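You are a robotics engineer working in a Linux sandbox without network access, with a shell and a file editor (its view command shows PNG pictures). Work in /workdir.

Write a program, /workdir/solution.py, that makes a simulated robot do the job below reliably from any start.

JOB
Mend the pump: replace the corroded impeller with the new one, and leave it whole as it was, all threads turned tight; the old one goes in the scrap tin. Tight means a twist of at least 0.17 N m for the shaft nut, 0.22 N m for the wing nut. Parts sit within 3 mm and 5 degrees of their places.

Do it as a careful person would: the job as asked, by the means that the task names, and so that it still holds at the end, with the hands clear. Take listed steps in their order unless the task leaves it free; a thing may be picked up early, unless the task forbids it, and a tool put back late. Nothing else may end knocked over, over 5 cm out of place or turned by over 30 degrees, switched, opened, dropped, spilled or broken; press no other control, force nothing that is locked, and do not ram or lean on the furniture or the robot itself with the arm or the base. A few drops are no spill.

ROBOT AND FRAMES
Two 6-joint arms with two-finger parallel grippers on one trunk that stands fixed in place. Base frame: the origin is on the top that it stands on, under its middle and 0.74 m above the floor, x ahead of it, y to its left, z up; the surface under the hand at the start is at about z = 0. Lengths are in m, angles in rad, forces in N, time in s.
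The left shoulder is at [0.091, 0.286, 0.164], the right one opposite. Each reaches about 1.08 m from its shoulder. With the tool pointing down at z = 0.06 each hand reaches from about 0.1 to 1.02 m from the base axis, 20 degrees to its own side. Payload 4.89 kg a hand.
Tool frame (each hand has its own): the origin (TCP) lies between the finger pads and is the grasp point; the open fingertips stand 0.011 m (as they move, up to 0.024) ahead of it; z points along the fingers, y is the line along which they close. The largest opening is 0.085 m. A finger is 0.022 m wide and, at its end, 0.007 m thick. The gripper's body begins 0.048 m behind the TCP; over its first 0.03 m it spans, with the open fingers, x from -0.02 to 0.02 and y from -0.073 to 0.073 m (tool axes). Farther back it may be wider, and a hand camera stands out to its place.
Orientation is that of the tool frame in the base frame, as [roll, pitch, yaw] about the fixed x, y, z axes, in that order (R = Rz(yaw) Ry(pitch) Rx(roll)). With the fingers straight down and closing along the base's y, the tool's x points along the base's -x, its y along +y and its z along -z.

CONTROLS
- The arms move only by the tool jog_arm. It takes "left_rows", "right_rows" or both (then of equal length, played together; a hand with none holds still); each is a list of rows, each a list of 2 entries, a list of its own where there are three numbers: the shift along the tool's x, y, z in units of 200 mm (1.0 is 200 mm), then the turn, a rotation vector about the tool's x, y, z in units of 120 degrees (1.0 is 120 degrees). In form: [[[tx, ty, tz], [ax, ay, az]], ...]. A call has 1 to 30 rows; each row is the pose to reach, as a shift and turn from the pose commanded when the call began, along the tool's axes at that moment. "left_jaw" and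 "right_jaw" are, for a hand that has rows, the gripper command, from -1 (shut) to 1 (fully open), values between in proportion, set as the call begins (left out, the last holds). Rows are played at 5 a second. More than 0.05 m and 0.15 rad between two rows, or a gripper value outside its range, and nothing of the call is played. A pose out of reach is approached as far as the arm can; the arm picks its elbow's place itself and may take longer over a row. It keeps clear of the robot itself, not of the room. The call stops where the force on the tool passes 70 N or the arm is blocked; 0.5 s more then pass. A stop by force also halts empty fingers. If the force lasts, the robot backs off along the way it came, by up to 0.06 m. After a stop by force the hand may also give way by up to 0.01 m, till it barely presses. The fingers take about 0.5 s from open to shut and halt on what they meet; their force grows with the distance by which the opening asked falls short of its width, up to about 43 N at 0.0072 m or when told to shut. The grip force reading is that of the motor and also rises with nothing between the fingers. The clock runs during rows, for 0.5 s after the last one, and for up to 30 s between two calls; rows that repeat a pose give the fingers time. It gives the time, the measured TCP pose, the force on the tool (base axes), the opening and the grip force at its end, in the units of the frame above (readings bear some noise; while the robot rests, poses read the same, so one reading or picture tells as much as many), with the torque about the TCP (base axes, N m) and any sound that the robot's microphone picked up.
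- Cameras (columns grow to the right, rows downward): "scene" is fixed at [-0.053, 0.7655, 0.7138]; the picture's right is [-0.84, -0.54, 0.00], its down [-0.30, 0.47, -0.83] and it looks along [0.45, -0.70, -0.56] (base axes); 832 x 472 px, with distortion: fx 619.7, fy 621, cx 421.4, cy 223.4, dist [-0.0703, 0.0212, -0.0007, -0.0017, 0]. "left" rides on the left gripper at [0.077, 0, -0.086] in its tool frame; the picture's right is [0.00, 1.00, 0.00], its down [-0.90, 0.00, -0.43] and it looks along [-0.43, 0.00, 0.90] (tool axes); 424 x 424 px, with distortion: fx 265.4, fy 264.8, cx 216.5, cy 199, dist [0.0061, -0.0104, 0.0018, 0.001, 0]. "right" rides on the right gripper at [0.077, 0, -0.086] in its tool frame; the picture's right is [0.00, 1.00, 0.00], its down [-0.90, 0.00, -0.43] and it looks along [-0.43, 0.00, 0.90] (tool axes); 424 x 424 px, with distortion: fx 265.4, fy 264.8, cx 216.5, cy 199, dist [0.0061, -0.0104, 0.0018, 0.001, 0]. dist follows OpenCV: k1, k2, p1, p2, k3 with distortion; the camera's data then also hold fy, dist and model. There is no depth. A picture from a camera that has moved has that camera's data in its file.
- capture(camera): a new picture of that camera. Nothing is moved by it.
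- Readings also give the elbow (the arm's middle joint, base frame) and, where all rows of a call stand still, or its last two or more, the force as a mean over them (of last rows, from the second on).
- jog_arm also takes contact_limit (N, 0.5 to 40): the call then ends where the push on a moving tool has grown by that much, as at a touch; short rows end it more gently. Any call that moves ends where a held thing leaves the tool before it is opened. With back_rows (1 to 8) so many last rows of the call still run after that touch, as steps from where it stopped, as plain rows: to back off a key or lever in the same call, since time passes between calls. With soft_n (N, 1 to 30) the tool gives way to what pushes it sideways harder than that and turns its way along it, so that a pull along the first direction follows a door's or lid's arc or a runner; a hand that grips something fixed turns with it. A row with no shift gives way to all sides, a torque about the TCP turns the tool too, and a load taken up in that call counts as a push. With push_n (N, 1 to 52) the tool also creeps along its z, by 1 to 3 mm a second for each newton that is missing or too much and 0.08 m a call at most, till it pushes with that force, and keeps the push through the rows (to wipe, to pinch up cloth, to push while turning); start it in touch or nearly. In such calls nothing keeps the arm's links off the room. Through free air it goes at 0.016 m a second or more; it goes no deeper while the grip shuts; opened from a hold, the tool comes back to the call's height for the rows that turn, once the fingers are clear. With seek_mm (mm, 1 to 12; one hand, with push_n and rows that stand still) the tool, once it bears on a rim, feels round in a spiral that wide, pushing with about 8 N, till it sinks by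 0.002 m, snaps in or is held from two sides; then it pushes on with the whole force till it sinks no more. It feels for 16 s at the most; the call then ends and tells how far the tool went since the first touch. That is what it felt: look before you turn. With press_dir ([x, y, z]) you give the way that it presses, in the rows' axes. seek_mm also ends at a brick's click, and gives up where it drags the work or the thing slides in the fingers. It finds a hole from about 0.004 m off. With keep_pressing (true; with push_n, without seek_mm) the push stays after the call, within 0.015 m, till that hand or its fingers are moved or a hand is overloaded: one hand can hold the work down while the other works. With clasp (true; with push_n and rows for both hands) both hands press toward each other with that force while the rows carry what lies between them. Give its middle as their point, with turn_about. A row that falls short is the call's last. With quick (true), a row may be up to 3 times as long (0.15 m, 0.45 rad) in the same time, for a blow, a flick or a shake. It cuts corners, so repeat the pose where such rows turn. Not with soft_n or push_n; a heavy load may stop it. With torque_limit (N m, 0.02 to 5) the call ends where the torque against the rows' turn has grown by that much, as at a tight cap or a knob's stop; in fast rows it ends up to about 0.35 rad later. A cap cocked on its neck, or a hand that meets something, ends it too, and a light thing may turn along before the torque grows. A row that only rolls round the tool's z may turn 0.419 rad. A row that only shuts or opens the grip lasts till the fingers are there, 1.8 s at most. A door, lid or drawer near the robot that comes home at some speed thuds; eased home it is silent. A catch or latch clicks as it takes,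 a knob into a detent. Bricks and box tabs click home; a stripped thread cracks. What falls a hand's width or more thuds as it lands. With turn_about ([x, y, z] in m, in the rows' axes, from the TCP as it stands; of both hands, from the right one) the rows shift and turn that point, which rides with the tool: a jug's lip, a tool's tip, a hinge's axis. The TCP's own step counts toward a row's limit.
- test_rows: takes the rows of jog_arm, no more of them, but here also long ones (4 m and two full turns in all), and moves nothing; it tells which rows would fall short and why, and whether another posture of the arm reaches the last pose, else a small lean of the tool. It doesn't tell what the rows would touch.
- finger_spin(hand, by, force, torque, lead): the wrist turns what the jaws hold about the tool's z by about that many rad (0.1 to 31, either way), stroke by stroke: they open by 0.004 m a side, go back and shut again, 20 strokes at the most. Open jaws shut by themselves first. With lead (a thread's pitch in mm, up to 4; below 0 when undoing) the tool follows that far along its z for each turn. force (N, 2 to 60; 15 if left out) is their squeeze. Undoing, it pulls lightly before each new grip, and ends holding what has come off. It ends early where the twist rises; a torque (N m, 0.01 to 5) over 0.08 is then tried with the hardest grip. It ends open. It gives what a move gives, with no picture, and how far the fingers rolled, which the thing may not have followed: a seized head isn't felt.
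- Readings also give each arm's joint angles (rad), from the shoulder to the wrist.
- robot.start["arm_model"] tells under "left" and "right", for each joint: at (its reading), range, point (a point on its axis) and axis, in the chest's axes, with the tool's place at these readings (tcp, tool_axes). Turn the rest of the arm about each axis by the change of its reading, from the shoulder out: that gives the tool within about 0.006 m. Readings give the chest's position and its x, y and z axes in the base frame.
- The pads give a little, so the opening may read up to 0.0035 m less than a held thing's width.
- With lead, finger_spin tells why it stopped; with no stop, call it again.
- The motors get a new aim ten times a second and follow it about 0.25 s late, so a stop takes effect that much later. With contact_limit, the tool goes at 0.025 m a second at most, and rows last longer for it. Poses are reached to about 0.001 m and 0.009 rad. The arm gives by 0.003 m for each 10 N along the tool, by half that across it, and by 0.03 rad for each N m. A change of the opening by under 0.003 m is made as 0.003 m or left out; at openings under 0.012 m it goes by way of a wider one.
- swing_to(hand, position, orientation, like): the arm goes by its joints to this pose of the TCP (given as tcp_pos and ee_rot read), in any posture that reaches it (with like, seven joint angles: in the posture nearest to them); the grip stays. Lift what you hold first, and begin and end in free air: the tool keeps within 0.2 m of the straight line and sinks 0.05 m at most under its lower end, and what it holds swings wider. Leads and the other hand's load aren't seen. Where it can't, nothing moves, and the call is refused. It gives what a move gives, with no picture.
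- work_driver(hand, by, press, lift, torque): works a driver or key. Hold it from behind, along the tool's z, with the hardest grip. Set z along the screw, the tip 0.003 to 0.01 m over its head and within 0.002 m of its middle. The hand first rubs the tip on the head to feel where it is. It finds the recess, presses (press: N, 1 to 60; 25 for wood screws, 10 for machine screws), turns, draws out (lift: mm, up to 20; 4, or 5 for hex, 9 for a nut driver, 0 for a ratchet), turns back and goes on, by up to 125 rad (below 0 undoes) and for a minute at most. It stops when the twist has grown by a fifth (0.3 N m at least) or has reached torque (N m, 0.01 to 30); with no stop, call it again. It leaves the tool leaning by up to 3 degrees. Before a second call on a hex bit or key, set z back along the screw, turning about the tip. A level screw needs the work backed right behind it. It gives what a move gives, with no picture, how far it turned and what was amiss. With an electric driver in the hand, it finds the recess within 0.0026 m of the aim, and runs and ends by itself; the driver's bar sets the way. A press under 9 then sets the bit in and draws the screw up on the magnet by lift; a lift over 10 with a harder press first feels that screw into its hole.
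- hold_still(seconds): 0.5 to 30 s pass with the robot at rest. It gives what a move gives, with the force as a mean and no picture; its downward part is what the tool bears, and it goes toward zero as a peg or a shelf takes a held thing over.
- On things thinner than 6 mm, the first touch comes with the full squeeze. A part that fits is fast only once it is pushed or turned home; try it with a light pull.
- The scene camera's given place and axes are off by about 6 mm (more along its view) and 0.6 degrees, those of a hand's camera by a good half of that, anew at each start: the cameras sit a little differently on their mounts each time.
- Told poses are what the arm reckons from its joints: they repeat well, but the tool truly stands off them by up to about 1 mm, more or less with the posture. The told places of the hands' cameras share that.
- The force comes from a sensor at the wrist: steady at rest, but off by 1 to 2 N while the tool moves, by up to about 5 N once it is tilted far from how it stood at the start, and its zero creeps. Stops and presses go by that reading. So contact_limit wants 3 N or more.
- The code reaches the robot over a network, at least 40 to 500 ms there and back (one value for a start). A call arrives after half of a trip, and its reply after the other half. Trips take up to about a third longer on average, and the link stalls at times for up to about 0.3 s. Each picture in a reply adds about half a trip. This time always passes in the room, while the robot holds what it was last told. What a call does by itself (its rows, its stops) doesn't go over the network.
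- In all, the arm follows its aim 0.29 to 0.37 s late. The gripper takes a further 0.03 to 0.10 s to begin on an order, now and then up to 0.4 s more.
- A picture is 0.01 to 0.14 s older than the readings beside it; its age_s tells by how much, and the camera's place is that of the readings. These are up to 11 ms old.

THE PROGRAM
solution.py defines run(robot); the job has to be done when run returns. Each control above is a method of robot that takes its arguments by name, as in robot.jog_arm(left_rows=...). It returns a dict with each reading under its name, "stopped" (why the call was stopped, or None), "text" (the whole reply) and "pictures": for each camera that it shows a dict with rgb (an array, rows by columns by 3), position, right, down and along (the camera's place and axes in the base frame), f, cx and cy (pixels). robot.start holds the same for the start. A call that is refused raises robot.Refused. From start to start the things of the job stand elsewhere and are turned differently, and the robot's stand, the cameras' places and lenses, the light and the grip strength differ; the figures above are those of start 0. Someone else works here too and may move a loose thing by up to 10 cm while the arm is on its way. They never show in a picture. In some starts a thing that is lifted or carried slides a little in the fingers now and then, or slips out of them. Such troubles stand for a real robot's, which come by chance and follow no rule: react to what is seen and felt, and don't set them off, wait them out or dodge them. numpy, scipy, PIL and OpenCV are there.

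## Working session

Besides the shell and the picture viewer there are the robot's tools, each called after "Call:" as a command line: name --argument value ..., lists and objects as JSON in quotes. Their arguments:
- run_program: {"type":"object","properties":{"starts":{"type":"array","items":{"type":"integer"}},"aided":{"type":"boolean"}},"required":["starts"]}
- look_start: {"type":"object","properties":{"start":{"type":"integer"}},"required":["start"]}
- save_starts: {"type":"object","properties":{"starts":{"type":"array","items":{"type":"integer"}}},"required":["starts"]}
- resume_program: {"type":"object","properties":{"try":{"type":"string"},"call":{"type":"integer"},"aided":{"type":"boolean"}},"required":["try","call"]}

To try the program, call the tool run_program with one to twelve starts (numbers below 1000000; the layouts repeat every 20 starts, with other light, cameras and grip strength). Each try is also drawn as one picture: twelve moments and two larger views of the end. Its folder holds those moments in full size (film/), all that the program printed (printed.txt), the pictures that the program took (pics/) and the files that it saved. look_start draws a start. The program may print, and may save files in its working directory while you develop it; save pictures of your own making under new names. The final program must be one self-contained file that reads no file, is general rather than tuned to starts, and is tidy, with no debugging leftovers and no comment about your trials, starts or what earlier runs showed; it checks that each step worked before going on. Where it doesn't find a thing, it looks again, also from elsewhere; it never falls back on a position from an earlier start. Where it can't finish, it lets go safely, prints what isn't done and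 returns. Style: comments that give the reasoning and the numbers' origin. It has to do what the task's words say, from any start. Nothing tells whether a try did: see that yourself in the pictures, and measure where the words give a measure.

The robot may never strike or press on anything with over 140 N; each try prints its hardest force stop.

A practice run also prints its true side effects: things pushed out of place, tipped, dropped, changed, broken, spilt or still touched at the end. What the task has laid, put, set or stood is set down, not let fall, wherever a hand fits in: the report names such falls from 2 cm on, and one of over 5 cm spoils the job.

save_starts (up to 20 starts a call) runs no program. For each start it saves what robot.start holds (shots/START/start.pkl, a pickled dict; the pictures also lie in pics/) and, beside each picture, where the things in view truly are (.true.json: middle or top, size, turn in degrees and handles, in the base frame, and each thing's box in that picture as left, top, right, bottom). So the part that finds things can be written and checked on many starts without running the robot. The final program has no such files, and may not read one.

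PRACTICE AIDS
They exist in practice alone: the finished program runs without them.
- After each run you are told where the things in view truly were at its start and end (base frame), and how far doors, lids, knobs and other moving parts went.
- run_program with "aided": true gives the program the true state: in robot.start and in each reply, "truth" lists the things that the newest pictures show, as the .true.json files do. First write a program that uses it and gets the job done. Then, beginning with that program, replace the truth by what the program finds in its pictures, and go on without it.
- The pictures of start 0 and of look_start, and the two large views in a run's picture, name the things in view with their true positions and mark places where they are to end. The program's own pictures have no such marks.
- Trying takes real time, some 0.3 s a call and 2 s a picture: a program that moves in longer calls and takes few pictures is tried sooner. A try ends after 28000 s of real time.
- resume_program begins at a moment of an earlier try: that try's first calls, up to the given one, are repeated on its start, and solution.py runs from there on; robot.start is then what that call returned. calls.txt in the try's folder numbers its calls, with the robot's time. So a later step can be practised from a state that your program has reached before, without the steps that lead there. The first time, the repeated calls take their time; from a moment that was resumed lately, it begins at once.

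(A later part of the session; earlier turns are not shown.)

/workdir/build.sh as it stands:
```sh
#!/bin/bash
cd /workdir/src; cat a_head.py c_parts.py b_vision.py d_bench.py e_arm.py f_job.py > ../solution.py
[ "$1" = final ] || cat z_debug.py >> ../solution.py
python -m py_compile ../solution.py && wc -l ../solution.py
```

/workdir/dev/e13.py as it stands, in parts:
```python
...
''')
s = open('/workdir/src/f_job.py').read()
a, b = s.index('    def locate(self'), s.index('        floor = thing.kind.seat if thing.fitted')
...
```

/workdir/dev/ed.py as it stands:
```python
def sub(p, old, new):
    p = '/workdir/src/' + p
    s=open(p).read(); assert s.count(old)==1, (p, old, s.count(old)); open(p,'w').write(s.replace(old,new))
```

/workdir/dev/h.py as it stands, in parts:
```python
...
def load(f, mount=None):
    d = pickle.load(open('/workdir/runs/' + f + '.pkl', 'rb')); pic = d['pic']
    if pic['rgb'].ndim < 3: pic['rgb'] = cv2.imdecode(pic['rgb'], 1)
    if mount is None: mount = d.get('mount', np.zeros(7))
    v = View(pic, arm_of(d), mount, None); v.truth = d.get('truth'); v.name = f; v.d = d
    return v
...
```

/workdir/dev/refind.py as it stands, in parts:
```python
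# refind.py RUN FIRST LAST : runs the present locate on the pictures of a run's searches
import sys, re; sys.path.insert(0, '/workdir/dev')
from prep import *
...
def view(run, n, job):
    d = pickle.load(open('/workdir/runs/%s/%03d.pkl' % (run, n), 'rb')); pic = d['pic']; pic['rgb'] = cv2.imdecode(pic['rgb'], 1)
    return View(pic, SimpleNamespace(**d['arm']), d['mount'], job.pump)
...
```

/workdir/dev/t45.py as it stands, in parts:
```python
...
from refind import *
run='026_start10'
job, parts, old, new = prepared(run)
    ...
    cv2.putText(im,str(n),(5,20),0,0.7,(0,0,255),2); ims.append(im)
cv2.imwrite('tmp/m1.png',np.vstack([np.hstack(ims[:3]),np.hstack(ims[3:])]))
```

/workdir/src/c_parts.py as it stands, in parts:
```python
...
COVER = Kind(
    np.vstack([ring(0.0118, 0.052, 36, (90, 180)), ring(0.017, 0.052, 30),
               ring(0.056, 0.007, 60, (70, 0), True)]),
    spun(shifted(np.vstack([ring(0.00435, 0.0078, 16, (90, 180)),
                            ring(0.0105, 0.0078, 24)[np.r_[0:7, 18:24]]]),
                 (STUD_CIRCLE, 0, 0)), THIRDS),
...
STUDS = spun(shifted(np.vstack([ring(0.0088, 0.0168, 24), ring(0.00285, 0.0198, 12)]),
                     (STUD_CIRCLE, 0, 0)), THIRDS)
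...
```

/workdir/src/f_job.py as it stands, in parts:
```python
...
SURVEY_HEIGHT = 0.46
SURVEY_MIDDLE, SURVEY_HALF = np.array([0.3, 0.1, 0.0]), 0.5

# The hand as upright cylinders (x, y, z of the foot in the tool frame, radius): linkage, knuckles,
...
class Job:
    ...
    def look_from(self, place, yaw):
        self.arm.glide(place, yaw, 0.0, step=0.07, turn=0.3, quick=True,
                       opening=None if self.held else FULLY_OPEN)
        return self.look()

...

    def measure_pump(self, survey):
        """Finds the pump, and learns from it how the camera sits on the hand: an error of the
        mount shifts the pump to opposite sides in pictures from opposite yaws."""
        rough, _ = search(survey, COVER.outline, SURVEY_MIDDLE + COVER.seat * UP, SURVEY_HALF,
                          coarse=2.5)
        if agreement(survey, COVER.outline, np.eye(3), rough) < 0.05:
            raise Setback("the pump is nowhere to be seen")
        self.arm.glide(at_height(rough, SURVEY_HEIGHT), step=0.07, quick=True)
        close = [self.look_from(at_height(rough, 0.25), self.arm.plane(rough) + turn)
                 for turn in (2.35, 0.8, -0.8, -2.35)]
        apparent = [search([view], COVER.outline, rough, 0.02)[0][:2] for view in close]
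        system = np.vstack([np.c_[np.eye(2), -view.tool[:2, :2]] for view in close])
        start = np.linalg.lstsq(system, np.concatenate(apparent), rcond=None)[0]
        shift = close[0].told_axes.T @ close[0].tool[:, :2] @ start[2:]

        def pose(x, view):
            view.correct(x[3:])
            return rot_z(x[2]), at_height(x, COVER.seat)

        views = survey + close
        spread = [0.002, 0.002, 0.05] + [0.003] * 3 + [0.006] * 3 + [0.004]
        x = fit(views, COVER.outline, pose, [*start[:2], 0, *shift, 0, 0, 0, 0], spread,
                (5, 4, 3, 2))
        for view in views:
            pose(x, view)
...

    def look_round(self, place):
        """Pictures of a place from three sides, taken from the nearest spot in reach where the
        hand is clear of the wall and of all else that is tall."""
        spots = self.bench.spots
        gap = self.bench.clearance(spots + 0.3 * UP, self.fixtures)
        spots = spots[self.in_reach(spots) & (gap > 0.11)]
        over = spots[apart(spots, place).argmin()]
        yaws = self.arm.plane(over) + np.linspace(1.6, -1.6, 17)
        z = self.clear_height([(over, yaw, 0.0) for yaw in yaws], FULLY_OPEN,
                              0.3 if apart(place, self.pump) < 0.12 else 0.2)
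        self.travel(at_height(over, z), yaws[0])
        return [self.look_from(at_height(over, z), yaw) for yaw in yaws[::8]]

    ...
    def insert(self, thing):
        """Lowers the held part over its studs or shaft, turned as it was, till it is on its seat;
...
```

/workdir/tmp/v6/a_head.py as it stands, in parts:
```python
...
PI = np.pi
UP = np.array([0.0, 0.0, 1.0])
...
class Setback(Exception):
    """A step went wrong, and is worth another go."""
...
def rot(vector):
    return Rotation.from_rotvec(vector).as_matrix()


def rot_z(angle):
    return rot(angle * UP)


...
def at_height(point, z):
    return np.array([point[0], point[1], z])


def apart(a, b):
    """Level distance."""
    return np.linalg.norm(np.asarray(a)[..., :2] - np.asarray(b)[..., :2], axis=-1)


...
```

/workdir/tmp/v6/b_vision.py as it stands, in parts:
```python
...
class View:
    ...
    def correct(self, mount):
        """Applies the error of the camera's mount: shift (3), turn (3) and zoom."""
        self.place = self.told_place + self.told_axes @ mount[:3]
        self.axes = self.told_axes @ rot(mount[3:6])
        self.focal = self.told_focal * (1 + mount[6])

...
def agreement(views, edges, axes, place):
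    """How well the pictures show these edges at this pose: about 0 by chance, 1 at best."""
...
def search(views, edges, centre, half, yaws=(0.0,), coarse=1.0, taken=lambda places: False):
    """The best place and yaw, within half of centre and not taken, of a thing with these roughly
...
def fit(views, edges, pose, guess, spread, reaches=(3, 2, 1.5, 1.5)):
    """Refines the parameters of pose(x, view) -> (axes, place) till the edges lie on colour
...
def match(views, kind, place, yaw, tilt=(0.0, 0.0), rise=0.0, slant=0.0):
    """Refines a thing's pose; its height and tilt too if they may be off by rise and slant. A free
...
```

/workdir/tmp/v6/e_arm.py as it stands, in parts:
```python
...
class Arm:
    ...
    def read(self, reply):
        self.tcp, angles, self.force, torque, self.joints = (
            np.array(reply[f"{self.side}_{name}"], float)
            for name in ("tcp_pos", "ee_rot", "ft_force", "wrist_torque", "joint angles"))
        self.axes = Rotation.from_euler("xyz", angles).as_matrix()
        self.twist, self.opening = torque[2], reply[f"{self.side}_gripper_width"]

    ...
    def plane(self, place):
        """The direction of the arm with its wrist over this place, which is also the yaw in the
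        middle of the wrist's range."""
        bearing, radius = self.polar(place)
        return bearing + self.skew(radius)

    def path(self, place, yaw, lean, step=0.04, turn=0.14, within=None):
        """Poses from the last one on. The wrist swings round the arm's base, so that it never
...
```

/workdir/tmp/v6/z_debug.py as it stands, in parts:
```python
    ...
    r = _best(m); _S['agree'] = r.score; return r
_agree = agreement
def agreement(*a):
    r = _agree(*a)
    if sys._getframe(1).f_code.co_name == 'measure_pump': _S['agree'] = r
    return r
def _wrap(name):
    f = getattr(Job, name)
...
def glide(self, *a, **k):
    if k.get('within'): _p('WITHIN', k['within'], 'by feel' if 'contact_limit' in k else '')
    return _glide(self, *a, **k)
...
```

```bash
cd /workdir && sed -n 1,62p runs/026_start10/log.txt | cut -c1-200 | grep -v capture; cat > dev/t46.py <<'EOF'
import sys; sys.path.insert(0,'/workdir/dev')
from refind import *
run='026_start10'
job=SimpleNamespace(pump=None)
caps=sorted(int(os.path.basename(f)[:-4]) for f in glob.glob('/workdir/runs/%s/[0-9]*.pkl'%run))[:22]
print(caps)
V=[view(run,n,job) for n in caps]
ims=[cv2.putText(np.ascontiguousarray(v.rgb[:,:,::-1]),str(n),(5,20),0,0.7,(0,0,255),2) for v,n in zip(V,caps)]
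ims=ims[:9]+ims[18:22]+[ims[0]*0]*2
cv2.imwrite('tmp/m1.png',cv2.resize(np.vstack([np.hstack(ims[k:k+5]) for k in (0,5,10)]),None,fx=0.8,fy=0.8,interpolation=cv2.INTER_AREA))
for S in (V[:9],V[9:18],V[:18]):
    rough,_=search(S,COVER.outline,SURVEY_MIDDLE+COVER.seat*UP,SURVEY_HALF,coarse=2.5)
    print(rough, agreement(S,COVER.outline,np.eye(3),rough), agreement(S,COVER.outline,np.eye(3),np.array([0.24,0.15,0.155])))
for v in V[18:]:
    print(search([v],COVER.outline,rough,0.02)[0])
EOF
python dev/t46.py
```

```text
> prepare
#1 t=1.6 r r4 {} [ 0.5565 -0.0716  0.5001] y0.001 F [ 0.1 -0.1 -0.2] Tz -0.01 w 0.0852 g 0.1   
#2 t=6.7 r r20 {'quick': True} [-0.1808 -0.7639  0.5002] y-2.501 F [ 0.1 -0.2 -0.4] Tz 0.0 w 0.0852 g 0.1   
> take_stock
> survey 0.0000
#3 t=8.1 l r2 {} [0.4008 0.393  0.4596] y-0.001 F [-0.1  0.1  0.2] Tz 0.01 w 0.0852 g 0.0   
#4 t=10.2 l r6 {'quick': True, 'jaw': 1.0} [0.3795 0.1197 0.4603] y-0.001 F [-0.1  0.1 -0.6] Tz 0.01 w 0.0852 g 0.1   
#6 t=13.1 l r7 {'quick': True, 'jaw': 1.0} [0.3796 0.12   0.4602] y1.573 F [-0.1  0.2 -0.3] Tz 0.0 w 0.0852 g 0.1   
#8 t=16.0 l r7 {'quick': True, 'jaw': 1.0} [ 0.3593 -0.1998  0.4609] y1.571 F [0.  0.3 0.2] Tz -0.01 w 0.0852 g 0.0   
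#10 t=18.9 l r7 {'quick': True, 'jaw': 1.0} [ 0.3604 -0.1999  0.4607] y-0.002 F [ 0.  -0.2  0.2] Tz 0.0 w 0.0852 g 0.0   
#12 t=21.8 l r7 {'quick': True, 'jaw': 1.0} [ 0.3794 -0.0001  0.4602] y-1.569 F [-0.4 -0.1  0.3] Tz 0.0 w 0.0852 g 0.1   
#14 t=24.6 l r7 {'quick': True, 'jaw': 1.0} [ 0.3596 -0.1502  0.4603] y-3.140 F [ 0.   0.  -0.1] Tz 0.0 w 0.0852 g 0.0   
#16 t=27.0 l r5 {'quick': True, 'jaw': 1.0} [0.22   0.0799 0.4597] y-3.139 F [ 0.1 -0.2  0.2] Tz -0.01 w 0.0852 g 0.0   
#18 t=29.8 l r7 {'quick': True, 'jaw': 1.0} [0.2199 0.0799 0.4595] y-1.571 F [ 0.1 -0.4  0.3] Tz 0.0 w 0.0852 g 0.1   
#20 t=33.7 l r12 {'quick': True, 'jaw': 1.0} [0.22   0.0799 0.4599] y1.567 F [-0.1 -0.1  0. ] Tz 0.01 w 0.0852 g 0.2   
> measure_pump [9]
#22 t=36.8 l r8 {'quick': True} [ 0.4847 -0.1745  0.4588] y1.568 F [-1.   0.3  0.8] Tz 0.01 w 0.0852 g 0.1  TEXT ['left hand out of reach, approached as far as the arm can: row 6 (row 6: joint 3 at it
!! Setback: a pose is out of reach
> survey 0.3000
#23 t=38.3 l r2 {} [ 0.4838 -0.1733  0.459 ] y1.568 F [-0.1  0.   0.4] Tz 0.0 w 0.0852 g 0.1   
#24 t=40.7 l r6 {'quick': True, 'jaw': 1.0} [0.3802 0.1188 0.4622] y0.301 F [-0.5 -0.3  0.5] Tz 0.0 w 0.0852 g 0.0   
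#26 t=43.5 l r7 {'quick': True, 'jaw': 1.0} [0.3799 0.1196 0.4613] y1.869 F [-0.3  0.1  0.5] Tz 0.0 w 0.0852 g 0.1   
#28 t=46.3 l r7 {'quick': True, 'jaw': 1.0} [ 0.3603 -0.2     0.4597] y1.877 F [-0.4  0.   0.1] Tz -0.01 w 0.0852 g 0.1   
#30 t=49.1 l r7 {'quick': True, 'jaw': 1.0} [ 0.3607 -0.2009  0.4601] y0.306 F [-0.3  0.2  0.2] Tz 0.0 w 0.0852 g 0.1   
#32 t=52.0 l r7 {'quick': True, 'jaw': 1.0} [ 0.3806 -0.0006  0.4604] y-1.267 F [ 0.  -0.1  0.1] Tz 0.01 w 0.0852 g 0.1   
#34 t=54.9 l r7 {'quick': True, 'jaw': 1.0} [ 0.3601 -0.1504  0.4604] y-2.844 F [0.  0.7 0. ] Tz 0.01 w 0.0852 g 0.0   
#36 t=57.3 l r5 {'quick': True, 'jaw': 1.0} [0.2203 0.0804 0.4607] y-2.842 F [-0.1 -0.5 -0.1] Tz -0.01 w 0.0852 g 0.1   
#38 t=60.1 l r7 {'quick': True, 'jaw': 1.0} [0.2206 0.0801 0.4607] y-1.273 F [ 0.  -0.2  0.5] Tz -0.01 w 0.0852 g 0.0   
#40 t=64.1 l r12 {'quick': True, 'jaw': 1.0} [0.2207 0.0801 0.4603] y1.873 F [-0.3 -0.2  0.3] Tz 0.01 w 0.0852 g 0.1   
> measure_pump [18]
#42 t=66.6 l r3 {'quick': True} [0.2532 0.1468 0.461 ] y1.872 F [-0.2 -0.1  0.2] Tz 0.0 w 0.0852 g 0.1   
#43 t=68.5 l r5 {'quick': True, 'jaw': 1.0} [0.2523 0.1477 0.2508] y1.809 F [ 0.1 -0.3  0.4] Tz 0.01 w 0.0852 g 0.0   
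#45 t=71.4 l r7 {'quick': True, 'jaw': 1.0} [0.2529 0.1471 0.2505] y0.255 F [-0.3  0.5  0.1] Tz 0.01 w 0.0852 g 0.1   
#47 t=74.2 l r7 {'quick': True, 'jaw': 1.0} [0.2529 0.147  0.2502] y-1.346 F [0.  0.  0.1] Tz 0.0 w 0.0852 g 0.1   
#49 t=77.0 l r7 {'quick': True, 'jaw': 1.0} [0.2528 0.1476 0.25  ] y-2.899 F [-0.6  0.   0.4] Tz 0.0 w 0.0852 g 0.1   
PUMP [0.2406 0.1504 0.    ] 0.0017 [  5.3   2.7  -1.    4.4  11.3   7.2 -31. ] agree 0.37
SEE scrap tin True pic 50 agree 0.85 [ 0.2133 -0.0124  0.    ] 1.325 moved [ -86.7 -112.4] err [ 1.3 -1.4  0. ] dyaw -0.1 tilt None
SEE new impeller True pic 50 agree 0.70 [0.3579 0.0477 0.    ] 0.689 moved [ 57.9 -52.3] err [-0.1 -0.3  0. ] dyaw 0.5 tilt 0
= free_spot [0.44 0.25 0.  ]
= free_spot [ 0.35 -0.07  0.  ]
[5, 7, 9, 11, 13, 15, 17, 19, 21, 25, 27, 29, 31, 33, 35, 37, 39, 41, 44, 46, 48, 50]
[ 0.562 -0.223  0.155] 0.15376674609460364 0.21924516615798476
[0.252 0.148 0.155] 0.279492122411708 0.12771465930398349
[0.253 0.147 0.155] 0.24227646337975198 0.17486884303225878
[0.25  0.148 0.155]
[0.24  0.141 0.155]
[0.233 0.153 0.155]
[0.24  0.154 0.155]
```

View /workdir/tmp/m1.png

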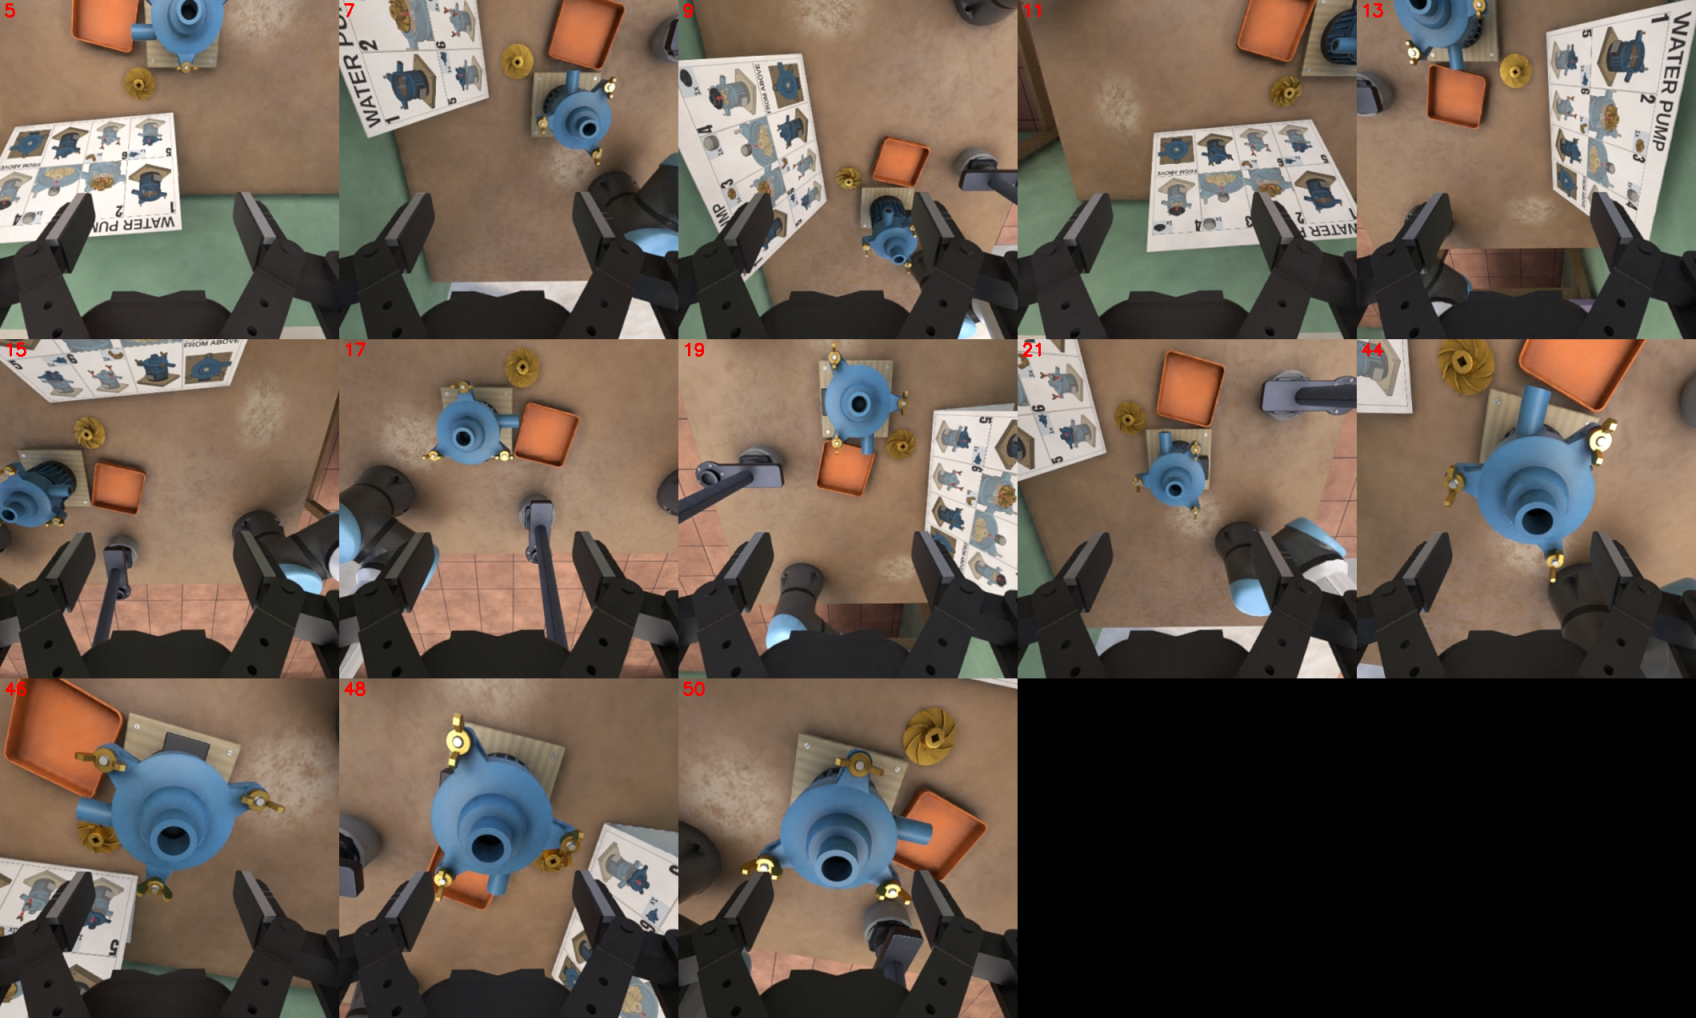

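```bash
cd /workdir && nproc && free -g | head -2 && cat > dev/t47.py <<'EOF'
import sys; sys.path.insert(0,'/workdir/dev')
from refind import *
import re
rows=[]
for d in sorted(glob.glob('/workdir/runs/0[12]*_start*')):
    try: L=[l for l in open(d+'/log.txt') if l.startswith('PUMP')]
    except FileNotFoundError: continue
    if not L: continue
    m=re.match(r'PUMP \[(.*?)\] (\S+) \[(.*?)\](?: agree (\S+))?',L[0])
    caps=sorted(int(os.path.basename(f)[:-4]) for f in glob.glob(d+'/[0-9]*.pkl'))
    if not caps: continue
    a=pickle.load(open(d+'/%03d.pkl'%caps[0],'rb'))
    if 'arm' not in a or not isinstance(a['arm'],dict): continue
    mount=np.array(m[3].split(),float)
    rows.append((os.path.basename(d), int(d.split('start')[1]), a['arm']['eye']*1000, a['arm']['eye_axes'], mount, float(m[4] or 0), a['pic']['f']))
seen={}
for r in rows: seen[r[1]]=r
print(len(rows), len(seen))
E=np.array([r[2] for r in seen.values()]); M=np.array([r[4] for r in seen.values()]); T=np.array([r[2]+r[3]@r[4][:3] for r in seen.values()])
print('told', E.mean(0), E.std(0)); print('true', T.mean(0), T.std(0)); print('mount', M.mean(0), M.std(0), abs(M).max(0))
print([ (r[0],r[5]) for r in rows if r[5]<0.66])
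for r in rows:
    if r[1]==10: print(r[0], r[2], r[4], r[5], r[6])
pickle.dump([r[0] for r in seen.values()], open('/workdir/tmp/calruns.pkl','wb'))
EOF
python dev/t47.py
```

```text
2
               total        used        free      shared  buff/cache   available
Mem:               3           0           3           0           0           3
121 105
told [ 76.882  -0.041 -86.198] [0.868 0.797 0.697]
true [ 76.427  -0.064 -85.564] [2.572 2.04  3.553]
mount [-0.023  0.138  0.768 -1.985  1.474 -0.702 -0.771] [2.156 2.139 3.987 4.217 3.653 3.654 3.676] [ 6.2  5.6 11.4 12.9 11.3  9.4 31. ]
[('026_start10', 0.37)]
026_start10 [ 73.699  -1.011 -80.3  ] [  5.3   2.7  -1.    4.4  11.3   7.2 -31. ] 0.37 265.4
```

```bash
cd /workdir && cat > dev/t48.py <<'EOF'
import sys; sys.path.insert(0,'/workdir/dev')
from refind import *
runs=pickle.load(open('/workdir/tmp/calruns.pkl','rb'))
out=[]
for run in runs:
    caps=sorted(int(os.path.basename(f)[:-4]) for f in glob.glob('/workdir/runs/%s/[0-9]*.pkl'%run))[:13]
    e=[]
    for n in caps:
        d=pickle.load(open('/workdir/runs/%s/%03d.pkl'%(run,n),'rb')); a=d['arm']
        e.append((np.array(d['pic']['position'])-a['tcp'])@a['axes']*1000)
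    out.append((np.linalg.norm(a['eye']*1000-[77,0,-86]), run, a['eye']*1000, np.mean(e,0), np.std(e,0)))
for o in sorted(out,key=lambda o:-o[0])[:12]: print(*o[1:])
EOF
python dev/t48.py
```

```text
026_start10 [ 73.699  -1.011 -80.3  ] [ 74.031  -0.16  -80.245] [0.65  0.628 0.154]
018_start82 [ 76.2     0.204 -82.8  ] [ 75.221   0.003 -82.906] [0.616 0.647 0.122]
015_start47 [ 75.6     1.096 -86.3  ] [ 76.694  -0.098 -86.337] [0.855 0.794 0.154]
023_start38 [ 75.999   1.296 -86.299] [ 76.745  -0.061 -86.36 ] [0.98  0.985 0.138]
015_start56 [ 75.574  -0.545 -86.549] [ 76.827  -0.084 -86.449] [0.854 0.99  0.219]
023_start28 [ 76.627  -1.32  -86.853] [ 76.949   0.036 -86.245] [0.864 0.871 0.273]
023_start31 [ 75.726   0.859 -86.45 ] [ 76.798  -0.001 -86.305] [1.009 1.02  0.232]
020_start104 [ 75.7    -0.696 -86.6  ] [ 76.864  -0.136 -86.403] [0.908 0.789 0.124]
018_start84 [ 77.602  -1.312 -86.599] [ 76.882   0.012 -86.332] [0.792 0.856 0.161]
024_start118 [ 77.813  -1.196 -86.578] [ 76.818   0.022 -86.342] [0.87  0.805 0.152]
017_start68 [ 75.701  -0.804 -86.3  ] [ 76.778  -0.016 -86.365] [0.859 0.882 0.187]
017_start74 [ 75.5     0.196 -86.3  ] [ 76.781  -0.137 -86.292] [0.741 0.865 0.209]
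```

```bash
cd /workdir && cat > dev/t49.py <<'EOF'
import sys,time; sys.path.insert(0,'/workdir/dev')
from refind import *
run='026_start10'
job=SimpleNamespace(pump=None)
caps=sorted(int(os.path.basename(f)[:-4]) for f in glob.glob('/workdir/runs/%s/[0-9]*.pkl'%run))[:22]
V=[view(run,n,job) for n in caps]
survey,close=V[:9],V[18:]
t=time.time()
for v in V[:18]:
    p=search([v],COVER.outline,SURVEY_MIDDLE+COVER.seat*UP,SURVEY_HALF,coarse=2.5)[0]
    print(p, '%.2f'%agreement([v],COVER.outline,np.eye(3),p))
print(time.time()-t)
rough=np.array([0.253,0.147,0.155])
for depth in (-0.016,-0.008,0,0.008,0.016):
    t=time.time()
    for v in V: v.correct(np.r_[0,0,depth,0,0,0,0])
    apparent = [search([view], COVER.outline, rough, 0.02)[0][:2] for view in close]
    system = np.vstack([np.c_[np.eye(2), -view.tool[:2, :2]] for view in close])
    start = np.linalg.lstsq(system, np.concatenate(apparent), rcond=None)[0]
    shift = close[0].told_axes.T @ close[0].tool[:, :2] @ start[2:] + [0,0,depth]
    def pose(x, view):
        view.correct(x[3:])
        return rot_z(x[2]), at_height(x, COVER.seat)
    views = survey + close
    spread = [0.002, 0.002, 0.05] + [0.003] * 3 + [0.006] * 3 + [0.004]
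    x = fit(views, COVER.outline, pose, [*start[:2], 0, *shift, 0, 0, 0, 0], spread, (5, 4, 3, 2))
    for view_ in views: axes,place=pose(x, view_)
    print(depth, shift*1000, x*1000, agreement(close,COVER.outline,axes,place), agreement(survey,COVER.outline,axes,place), time.time()-t)
EOF
python dev/t49.py
```

```text
[0.249 0.14  0.155] 0.70
[0.256 0.151 0.155] 0.81
[0.256 0.14  0.155] 0.65
[ 0.558 -0.235  0.155] 0.42
[0.264 0.031 0.155] 0.22
[0.238 0.151 0.155] 0.73
[0.235 0.158 0.155] 0.77
[0.228 0.143 0.155] 0.64
[0.249 0.151 0.155] 0.76
[0.252 0.14  0.155] 0.69
[0.253 0.155 0.155] 0.76
[0.253 0.14  0.155] 0.69
[ 0.561 -0.23   0.155] 0.51
[0.256 0.027 0.155] 0.26
[ 0.282 -0.045  0.155] 0.32
[0.231 0.155 0.155] 0.62
[0.231 0.144 0.155] 0.63
[0.249 0.154 0.155] 0.71
0.9086854457855225
-0.016 [  7.582  -0.141 -16.078] [239.907 149.968   0.983   5.613  -0.433 -15.72   -3.095  11.411   5.541   2.14 ] 0.8055990103738819 0.84491400262798 0.17322301864624023
-0.008 [ 7.381  0.841 -7.609] [239.91  149.968   1.16    5.614  -0.426 -15.634  -3.069  11.406   5.556   1.872] 0.805026726911743 0.8448723983170002 0.1718149185180664
0 [7.196 2.984 1.414] [240.381 149.677   0.042   6.868   2.297  -3.861  -0.131   3.264   8.802  -8.647] 0.4625305907352385 0.6216592883569584 0.17179632186889648
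0.008 [ 5.926  4.567 10.172] [241.849 149.464  -0.23    5.23    4.206  10.758  -2.312   5.688   2.428 -10.251] 0.3495833414085065 0.1987061497166247 0.18478107452392578
0.016 [ 5.248  7.791 19.712] [241.282 148.078  -0.015   5.7     8.331  20.968  -0.196  -4.439   5.545  -1.582] 0.22817472741579958 0.13875820951120474 0.18854570388793945
```

```bash
cd /workdir && cat dev/ed.py && mkdir -p tmp/v7 && cp src/*.py tmp/v7/ && cat > /tmp/e1.py <<'EOF'
import sys; sys.path.insert(0,'/workdir/dev')
from ed import sub
s=open('/workdir/src/f_job.py').read()
a=s.index('    def measure_pump(self, survey):'); b=s.index('    def look_round(self, place):')
s=s[:a]+'''    def measure_pump(self, survey):
        """Finds the pump, and learns from it how the camera sits on the hand. Along its view it may
        be off by 2 cm, of which one fit bridges a third. A good fit agrees by 0.7."""
        rough = spot_pump(survey)
        self.arm.glide(at_height(rough, SURVEY_HEIGHT), step=0.07, quick=True)
        close = [self.look_from(at_height(rough, 0.25), self.arm.plane(rough) + turn)
                 for turn in (2.35, 0.8, -0.8, -2.35)]
        fits = [fit_pump(survey, close, rough, depth) for depth in np.linspace(-0.024, 0.024, 9)]
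        score, x = max(fits, key=lambda found: found[0])
        if score < COVER.telling:
            raise Setback("the pump is not where it seemed to be")
        self.pump, self.pump_yaw, self.mount = at_height(x, 0.0), x[2], x[3:]
        for view in survey + close:
            view.correct(self.mount)
        return close

'''+s[b:]
open('/workdir/src/f_job.py','w').write(s)
sub('f_job.py','SURVEY_MIDDLE, SURVEY_HALF = np.array([0.3, 0.1, 0.0]), 0.5\n','SURVEY_MIDDLE, SURVEY_HALF = np.array([0.3, 0.1, 0.0]), 0.5\n')
s=open('/workdir/src/b_vision.py').read().rstrip('\n')+'''


def spot_pump(views, centre, half):
    """Roughly where the closed pump is. Till the camera's mount is known, pictures differ on that
    by centimetres, so each is searched by itself, and those that show the cover vote."""
    spots = np.array([search([view], COVER.outline, at_height(centre, COVER.seat), half,
                             coarse=2.5)[0] for view in views])
    scores = np.array([agreement([view], COVER.outline, np.eye(3), spot)
                       for view, spot in zip(views, spots)])
    alike = max(apart(spots[:, None], spots) < 0.04, key=lambda group: scores[group].sum())
    if alike.sum() < 2:
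        raise Setback("the pump is nowhere to be seen")
    return spots[alike].mean(0)


def fit_pump(far, close, rough, depth):
    """Fits the pump's x, y and yaw and the error of the camera's mount, given a guess of its depth
    along the view: the rest shifts the pump to opposite sides in pictures from opposite yaws.
    Returns the agreement and the fit."""
    def pose(x, view):
        view.correct(x[3:])
        return rot_z(x[2]), at_height(x, COVER.seat)

    def score(edges, x):
        return np.mean([agreement([view], edges, *pose(x, view)) for view in close])

    x = np.r_[rough[:2], 0, 0, 0, depth, 0, 0, 0, 0]
    apparent = [search([view], COVER.outline, pose(x, view)[1], 0.03)[0][:2] for view in close]
    system = np.vstack([np.c_[np.eye(2), -view.tool[:2, :2]] for view in close])
    start = np.linalg.lstsq(system, np.concatenate(apparent), rcond=None)[0]
    x[:2] = start[:2]
    x[3:6] += close[0].told_axes.T @ close[0].tool[:, :2] @ start[2:]
    spread = [0.002, 0.002, 0.05] + [0.003] * 3 + [0.006] * 3 + [0.004]
    x = fit(far + close, COVER.outline, pose, x, spread, (5, 4, 3, 2))
    x[2] = max(np.arange(-PI / 3, PI / 3, 0.015),
               key=lambda yaw: score(STUDS, np.r_[x[:2], yaw, x[3:]]))
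    edges = np.vstack([COVER.outline, STUDS])
    x = fit(far + close, edges, pose, x, spread)
    return score(edges, x), x


'''
open('/workdir/src/b_vision.py','w').write(s)
sub('f_job.py','rough = spot_pump(survey)','rough = spot_pump(survey, SURVEY_MIDDLE, SURVEY_HALF)')
sub('z_debug.py',"""_agree = agreement
def agreement(*a):
    r = _agree(*a)
    if sys._getframe(1).f_code.co_name == 'measure_pump': _S['agree'] = r
    return r
""","""_fit_pump = fit_pump
def fit_pump(*a):
    r = _fit_pump(*a); _S['agree'] = r[0] if a[3] < -0.023 else max(r[0], _S['agree']); return r
""")
EOF
python /tmp/e1.py && ./build.sh && cat > dev/t50.py <<'EOF'
import sys,time; sys.path.insert(0,'/workdir/dev')
from refind import *
def one(a):
    run,seed=a
    rng=np.random.default_rng(seed); job=SimpleNamespace(pump=None)
    caps=sorted(int(os.path.basename(f)[:-4]) for f in glob.glob('/workdir/runs/%s/[0-9]*.pkl'%run))
    m=re.search(r'PUMP \[(.*?)\] (\S+) \[(.*?)\]',open('/workdir/runs/%s/log.txt'%run).read()); pump=np.array(m[1].split(),float); mount=np.array(m[3].split(),float)/1000
    caps=caps[:9]+caps[18:22] if run=='026_start10' else caps[:13]
    V=[view(run,n,job) for n in caps]
    err=rng.normal(size=6)*[0.003,0.003,0.006,0.005,0.005,0.005]*(seed>0)
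    for v in V:
        v.told_place=v.told_place-v.told_axes@err[:3]; v.told_axes=v.told_axes@rot(-err[3:]); v.correct(np.zeros(7))
    t=time.time()
    spots=np.array([search([v],COVER.outline,at_height(SURVEY_MIDDLE,COVER.seat),SURVEY_HALF,coarse=2.5)[0] for v in V[:9]])
    sc=np.array([agreement([v],COVER.outline,np.eye(3),s) for v,s in zip(V,spots)])
    groups=apart(spots[:,None],spots)<0.04; right=apart(spots,pump)<0.04
    g1=max([sc[g].sum() for g in groups[right]]+[0]); g2=max([sc[g].sum() for g in groups[~right]]+[0])
    rough=spot_pump(V[:9],SURVEY_MIDDLE,SURVEY_HALF)
    fits=[fit_pump(V[:9],V[9:],rough,d) for d in np.linspace(-0.024,0.024,9)]
    s,x=max(fits,key=lambda f:f[0])
    return run,seed,g1,g2,apart(rough,pump)*1000,s,sum(f[0]>s-0.02 for f in fits),apart(x,pump)*1000,x[2],(x[3:6]-mount[:3]-err[:3])*1000,x[9]*1000,x[3:6]*1000,time.time()-t
if __name__=='__main__':
    from multiprocessing import Pool
    runs=[r for r in pickle.load(open('/workdir/tmp/calruns.pkl','rb')) if r[:3]>='017']
    jobs=[('026_start10',0)]+[(r,k+1) for k,r in enumerate(runs)]
    with Pool(2) as p: R=p.map(one,jobs)
    pickle.dump(R,open('/workdir/tmp/r50.pkl','wb'))
    f=lambda r:print(r[0],r[1],'vote %.1f/%.1f rough %.0f score %.2f n%d pump %.1f yaw %.3f'%r[2:9],r[9].round(1),'zoom %.1f'%r[10],r[11].round(1),'%.1fs'%r[12])
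    print(len(R)); f(R[0])
    for name,key in (('margin',lambda r:r[2]-r[3]),('score',lambda r:r[5]),('n',lambda r:r[6]),('rough',lambda r:-r[4]),('mount',lambda r:-np.linalg.norm(r[9])),('pump',lambda r:-r[7])):
        print(name); [f(r) for r in sorted(R,key=key)[:4]]
EOF
time python dev/t50.py
```

```text
def sub(p, old, new):
    p = '/workdir/src/' + p
    s=open(p).read(); assert s.count(old)==1, (p, old, s.count(old)); open(p,'w').write(s.replace(old,new))
1637 ../solution.py
86
026_start10 0 vote 5.1/0.4 rough 5 score 0.73 n4 pump 0.8 yaw -0.001 [  0.3  -3.1 -14.5] zoom 1.8 [  5.6  -0.4 -15.5] 4.7s
margin
017_start71 13 vote 3.1/0.5 rough 8 score 0.74 n5 pump 0.0 yaw -0.000 [ 0.1 -0.  -0. ] zoom -3.9 [  5.5 -10.5  15.1] 4.4s
017_start63 9 vote 3.8/0.5 rough 4 score 0.73 n3 pump 0.0 yaw 0.000 [-0.1  0.1  0.1] zoom -2.8 [ -5.3   3.2 -17.2] 4.3s
023_start31 4 vote 4.1/0.3 rough 6 score 0.72 n4 pump 0.1 yaw 0.000 [-0.1 -0.1 -0. ] zoom -1.0 [-3.6  1.9 16.8] 4.1s
023_start39 6 vote 4.1/0.3 rough 11 score 0.71 n3 pump 0.0 yaw 0.001 [-0.1 -0.  -0. ] zoom 0.1 [  0.4   1.9 -21.6] 4.9s
score
024_start114 59 vote 6.2/0.3 rough 0 score 0.70 n5 pump 0.0 yaw -0.001 [-0.  0. -0.] zoom -1.8 [-1.6  5.7  7.6] 4.5s
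025_start127 72 vote 4.6/0.5 rough 1 score 0.70 n5 pump 0.1 yaw -0.006 [0.1 1.9 4.6] zoom -26.9 [-2.5  1.9  8.3] 4.7s
023_start23 2 vote 4.6/0.3 rough 3 score 0.70 n5 pump 0.0 yaw 0.001 [0. 0. 0.] zoom -0.2 [-2.3 -0.2 -0.6] 4.6s
020_start108 35 vote 6.3/0.4 rough 1 score 0.70 n5 pump 0.0 yaw -0.000 [ 0.  -0.1  0. ] zoom -1.2 [-3.   1.9  8.5] 4.5s
n
023_start39 6 vote 4.1/0.3 rough 11 score 0.71 n3 pump 0.0 yaw 0.001 [-0.1 -0.  -0. ] zoom 0.1 [  0.4   1.9 -21.6] 4.9s
017_start63 9 vote 3.8/0.5 rough 4 score 0.73 n3 pump 0.0 yaw 0.000 [-0.1  0.1  0.1] zoom -2.8 [ -5.3   3.2 -17.2] 4.3s
026_start10 0 vote 5.1/0.4 rough 5 score 0.73 n4 pump 0.8 yaw -0.001 [  0.3  -3.1 -14.5] zoom 1.8 [  5.6  -0.4 -15.5] 4.7s
023_start21 1 vote 5.8/0.2 rough 1 score 0.71 n4 pump 0.0 yaw -0.000 [ 0.  0. -0.] zoom -1.4 [-2.   6.1  3.8] 4.5s
rough
023_start39 6 vote 4.1/0.3 rough 11 score 0.71 n3 pump 0.0 yaw 0.001 [-0.1 -0.  -0. ] zoom 0.1 [  0.4   1.9 -21.6] 4.9s
017_start71 13 vote 3.1/0.5 rough 8 score 0.74 n5 pump 0.0 yaw -0.000 [ 0.1 -0.  -0. ] zoom -3.9 [  5.5 -10.5  15.1] 4.4s
023_start32 54 vote 4.7/0.3 rough 8 score 0.72 n5 pump 0.0 yaw -0.002 [-0.  -0.1 -0.3] zoom -0.0 [-5.5 -2.   9.8] 4.4s
026_start10 82 vote 5.2/0.5 rough 7 score 0.73 n5 pump 0.8 yaw -0.001 [  0.3  -3.2 -14.5] zoom 1.8 [10.8  2.6 -8.8] 4.9s
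mount
026_start10 0 vote 5.1/0.4 rough 5 score 0.73 n4 pump 0.8 yaw -0.001 [  0.3  -3.1 -14.5] zoom 1.8 [  5.6  -0.4 -15.5] 4.7s
026_start10 82 vote 5.2/0.5 rough 7 score 0.73 n5 pump 0.8 yaw -0.001 [  0.3  -3.2 -14.5] zoom 1.8 [10.8  2.6 -8.8] 4.9s
025_start127 72 vote 4.6/0.5 rough 1 score 0.70 n5 pump 0.1 yaw -0.006 [0.1 1.9 4.6] zoom -26.9 [-2.5  1.9  8.3] 4.7s
025_start128 73 vote 6.1/0.5 rough 1 score 0.72 n5 pump 0.0 yaw 0.001 [ 0.  -0.1 -0.4] zoom 6.5 [-2.   5.4  2.2] 4.8s
pump
026_start10 0 vote 5.1/0.4 rough 5 score 0.73 n4 pump 0.8 yaw -0.001 [  0.3  -3.1 -14.5] zoom 1.8 [  5.6  -0.4 -15.5] 4.7s
026_start10 82 vote 5.2/0.5 rough 7 score 0.73 n5 pump 0.8 yaw -0.001 [  0.3  -3.2 -14.5] zoom 1.8 [10.8  2.6 -8.8] 4.9s
025_start127 72 vote 4.6/0.5 rough 1 score 0.70 n5 pump 0.1 yaw -0.006 [0.1 1.9 4.6] zoom -26.9 [-2.5  1.9  8.3] 4.7s
018_start87 22 vote 5.6/0.4 rough 1 score 0.72 n5 pump 0.1 yaw -0.000 [-0.1 -0.   0. ] zoom 2.4 [-5.4 -3.5 -7.8] 4.9s
real	3m29.134s
user	6m34.678s
sys	0m9.882s
```

```bash
cd /workdir && cat > dev/t51.py <<'EOF'
import sys,time; sys.path.insert(0,'/workdir/dev')
from refind import *
for run,seed in (('025_start127',72),('025_start128',73),('026_start10',0)):
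    rng=np.random.default_rng(seed); job=SimpleNamespace(pump=None)
    caps=sorted(int(os.path.basename(f)[:-4]) for f in glob.glob('/workdir/runs/%s/[0-9]*.pkl'%run))
    caps=caps[:9]+caps[18:22] if run=='026_start10' else caps[:13]
    V=[view(run,n,job) for n in caps]
    err=rng.normal(size=6)*[0.003,0.003,0.006,0.005,0.005,0.005]*(seed>0)
    for v in V:
        v.told_place=v.told_place-v.told_axes@err[:3]; v.told_axes=v.told_axes@rot(-err[3:]); v.correct(np.zeros(7))
    rough=spot_pump(V[:9],SURVEY_MIDDLE,SURVEY_HALF)
    edges=np.vstack([COVER.outline,STUDS])
    for d in np.linspace(-0.024,0.024,9):
        s,x=fit_pump(V[:9],V[9:],rough,d)
        for v in V: v.correct(x[3:])
        print('%.3f close %.3f far %.3f all %.3f'%(d,s,agreement(V[:9],edges,rot_z(x[2]),at_height(x,COVER.seat)),agreement(V,edges,rot_z(x[2]),at_height(x,COVER.seat))),(x*1000).round(1))
    print()
EOF
python dev/t51.py
```

```text
-0.024 close 0.279 far 0.052 all 0.131 [289.2 150.1 -80.3  -4.7  -1.1 -25.    9.4  -1.    0.9   4.6]
-0.018 close 0.311 far 0.108 all 0.179 [ 289.5  149.9 -833.4   -3.9    1.4   -9.5   10.7   -0.3    6.3  -14.5]
-0.012 close 0.698 far 0.365 all 0.487 [289.5 150.   -5.9  -2.5   1.9   8.3   0.2  -4.   -2.7 -26.9]
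-0.006 close 0.697 far 0.670 all 0.680 [289.4 150.   -0.   -2.5  -0.    3.6 -11.3  -3.9  -7.5   1.7]
0.000 close 0.697 far 0.670 all 0.680 [289.4 150.   -0.   -2.5  -0.    3.6 -11.3  -3.9  -7.5   1.7]
0.006 close 0.697 far 0.670 all 0.680 [289.4 150.   -0.   -2.5  -0.    3.6 -11.3  -3.9  -7.5   1.7]
0.012 close 0.697 far 0.670 all 0.680 [289.4 150.   -0.   -2.5  -0.    3.6 -11.3  -3.9  -7.5   1.7]
0.018 close 0.211 far 0.199 all 0.204 [289.5 150.  498.2  -2.4   6.6  23.1   2.6  -0.8   2.7 -14.7]
0.024 close 0.239 far 0.127 all 0.172 [289.4 150.1 347.1  -2.7   5.1  26.   -9.8  -6.8  -5.5  -8.3]

-0.024 close 0.250 far 0.123 all 0.165 [ 289.9  103.5 -754.9   -0.6    4.8  -18.4   13.4   -0.6   -3.4   10.5]
-0.018 close 0.302 far 0.369 all 0.347 [289.8 103.6   4.1   0.5   5.4  -7.5   6.4  -2.9 -10.3   7.1]
-0.012 close 0.720 far 0.717 all 0.718 [289.7 100.6   0.8  -2.    5.5   2.6   3.9   4.2 -11.7   4.7]
-0.006 close 0.720 far 0.717 all 0.718 [289.7 100.6   0.8  -2.    5.5   2.6   3.9   4.2 -11.7   4.7]
0.000 close 0.720 far 0.717 all 0.718 [289.7 100.6   0.8  -2.    5.5   2.6   3.9   4.2 -11.7   4.7]
0.006 close 0.720 far 0.717 all 0.718 [289.7 100.6   0.8  -2.    5.5   2.6   3.9   4.2 -11.7   4.7]
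0.012 close 0.720 far 0.716 all 0.717 [289.7 100.6   0.8  -2.    5.4   2.2   3.5   4.2 -11.6   6.5]
0.018 close 0.220 far 0.151 all 0.176 [ 289.6  100.5 -222.7   -0.9   10.    24.8    5.5   -0.2   -5.7  -12.6]
0.024 close 0.171 far 0.061 all 0.102 [ 290.1  101.6 -268.2   -2.6    9.8   30.9   -1.4    5.3   -3.2   -7. ]

-0.024 close 0.733 far 0.736 all 0.734 [239.9 150.   -0.8   5.6  -0.4 -15.5  -3.   11.4   5.9   1.8]
-0.018 close 0.733 far 0.736 all 0.734 [239.9 150.   -0.8   5.6  -0.4 -15.5  -3.   11.4   5.9   1.8]
-0.012 close 0.733 far 0.736 all 0.734 [239.9 150.   -0.8   5.6  -0.4 -15.5  -3.   11.4   5.9   1.8]
-0.006 close 0.733 far 0.736 all 0.734 [239.9 150.   -0.8   5.6  -0.4 -15.5  -3.   11.4   5.9   1.7]
0.000 close 0.249 far 0.371 all 0.323 [240.1 148.9  22.    6.7   5.    0.    7.1   3.4   7.6 -17.5]
0.006 close 0.216 far 0.107 all 0.152 [241.7 149.7 243.5   5.6   4.1  10.9  -3.7   4.3   1.9 -16. ]
0.012 close 0.155 far 0.069 all 0.106 [ 241.1  150.1 -341.4    6.9    7.8   14.6   -3.1   -7.3    7.7    6.2]
0.018 close 0.157 far 0.079 all 0.113 [ 241.8  150.8 -356.4    4.6    8.6   21.1    0.6   -0.7    7.     3.4]
0.024 close 0.179 far 0.058 all 0.109 [ 244.6  147.7 -521.1    6.4   11.1   29.8   -4.6  -10.4    0.3    3.7]
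```

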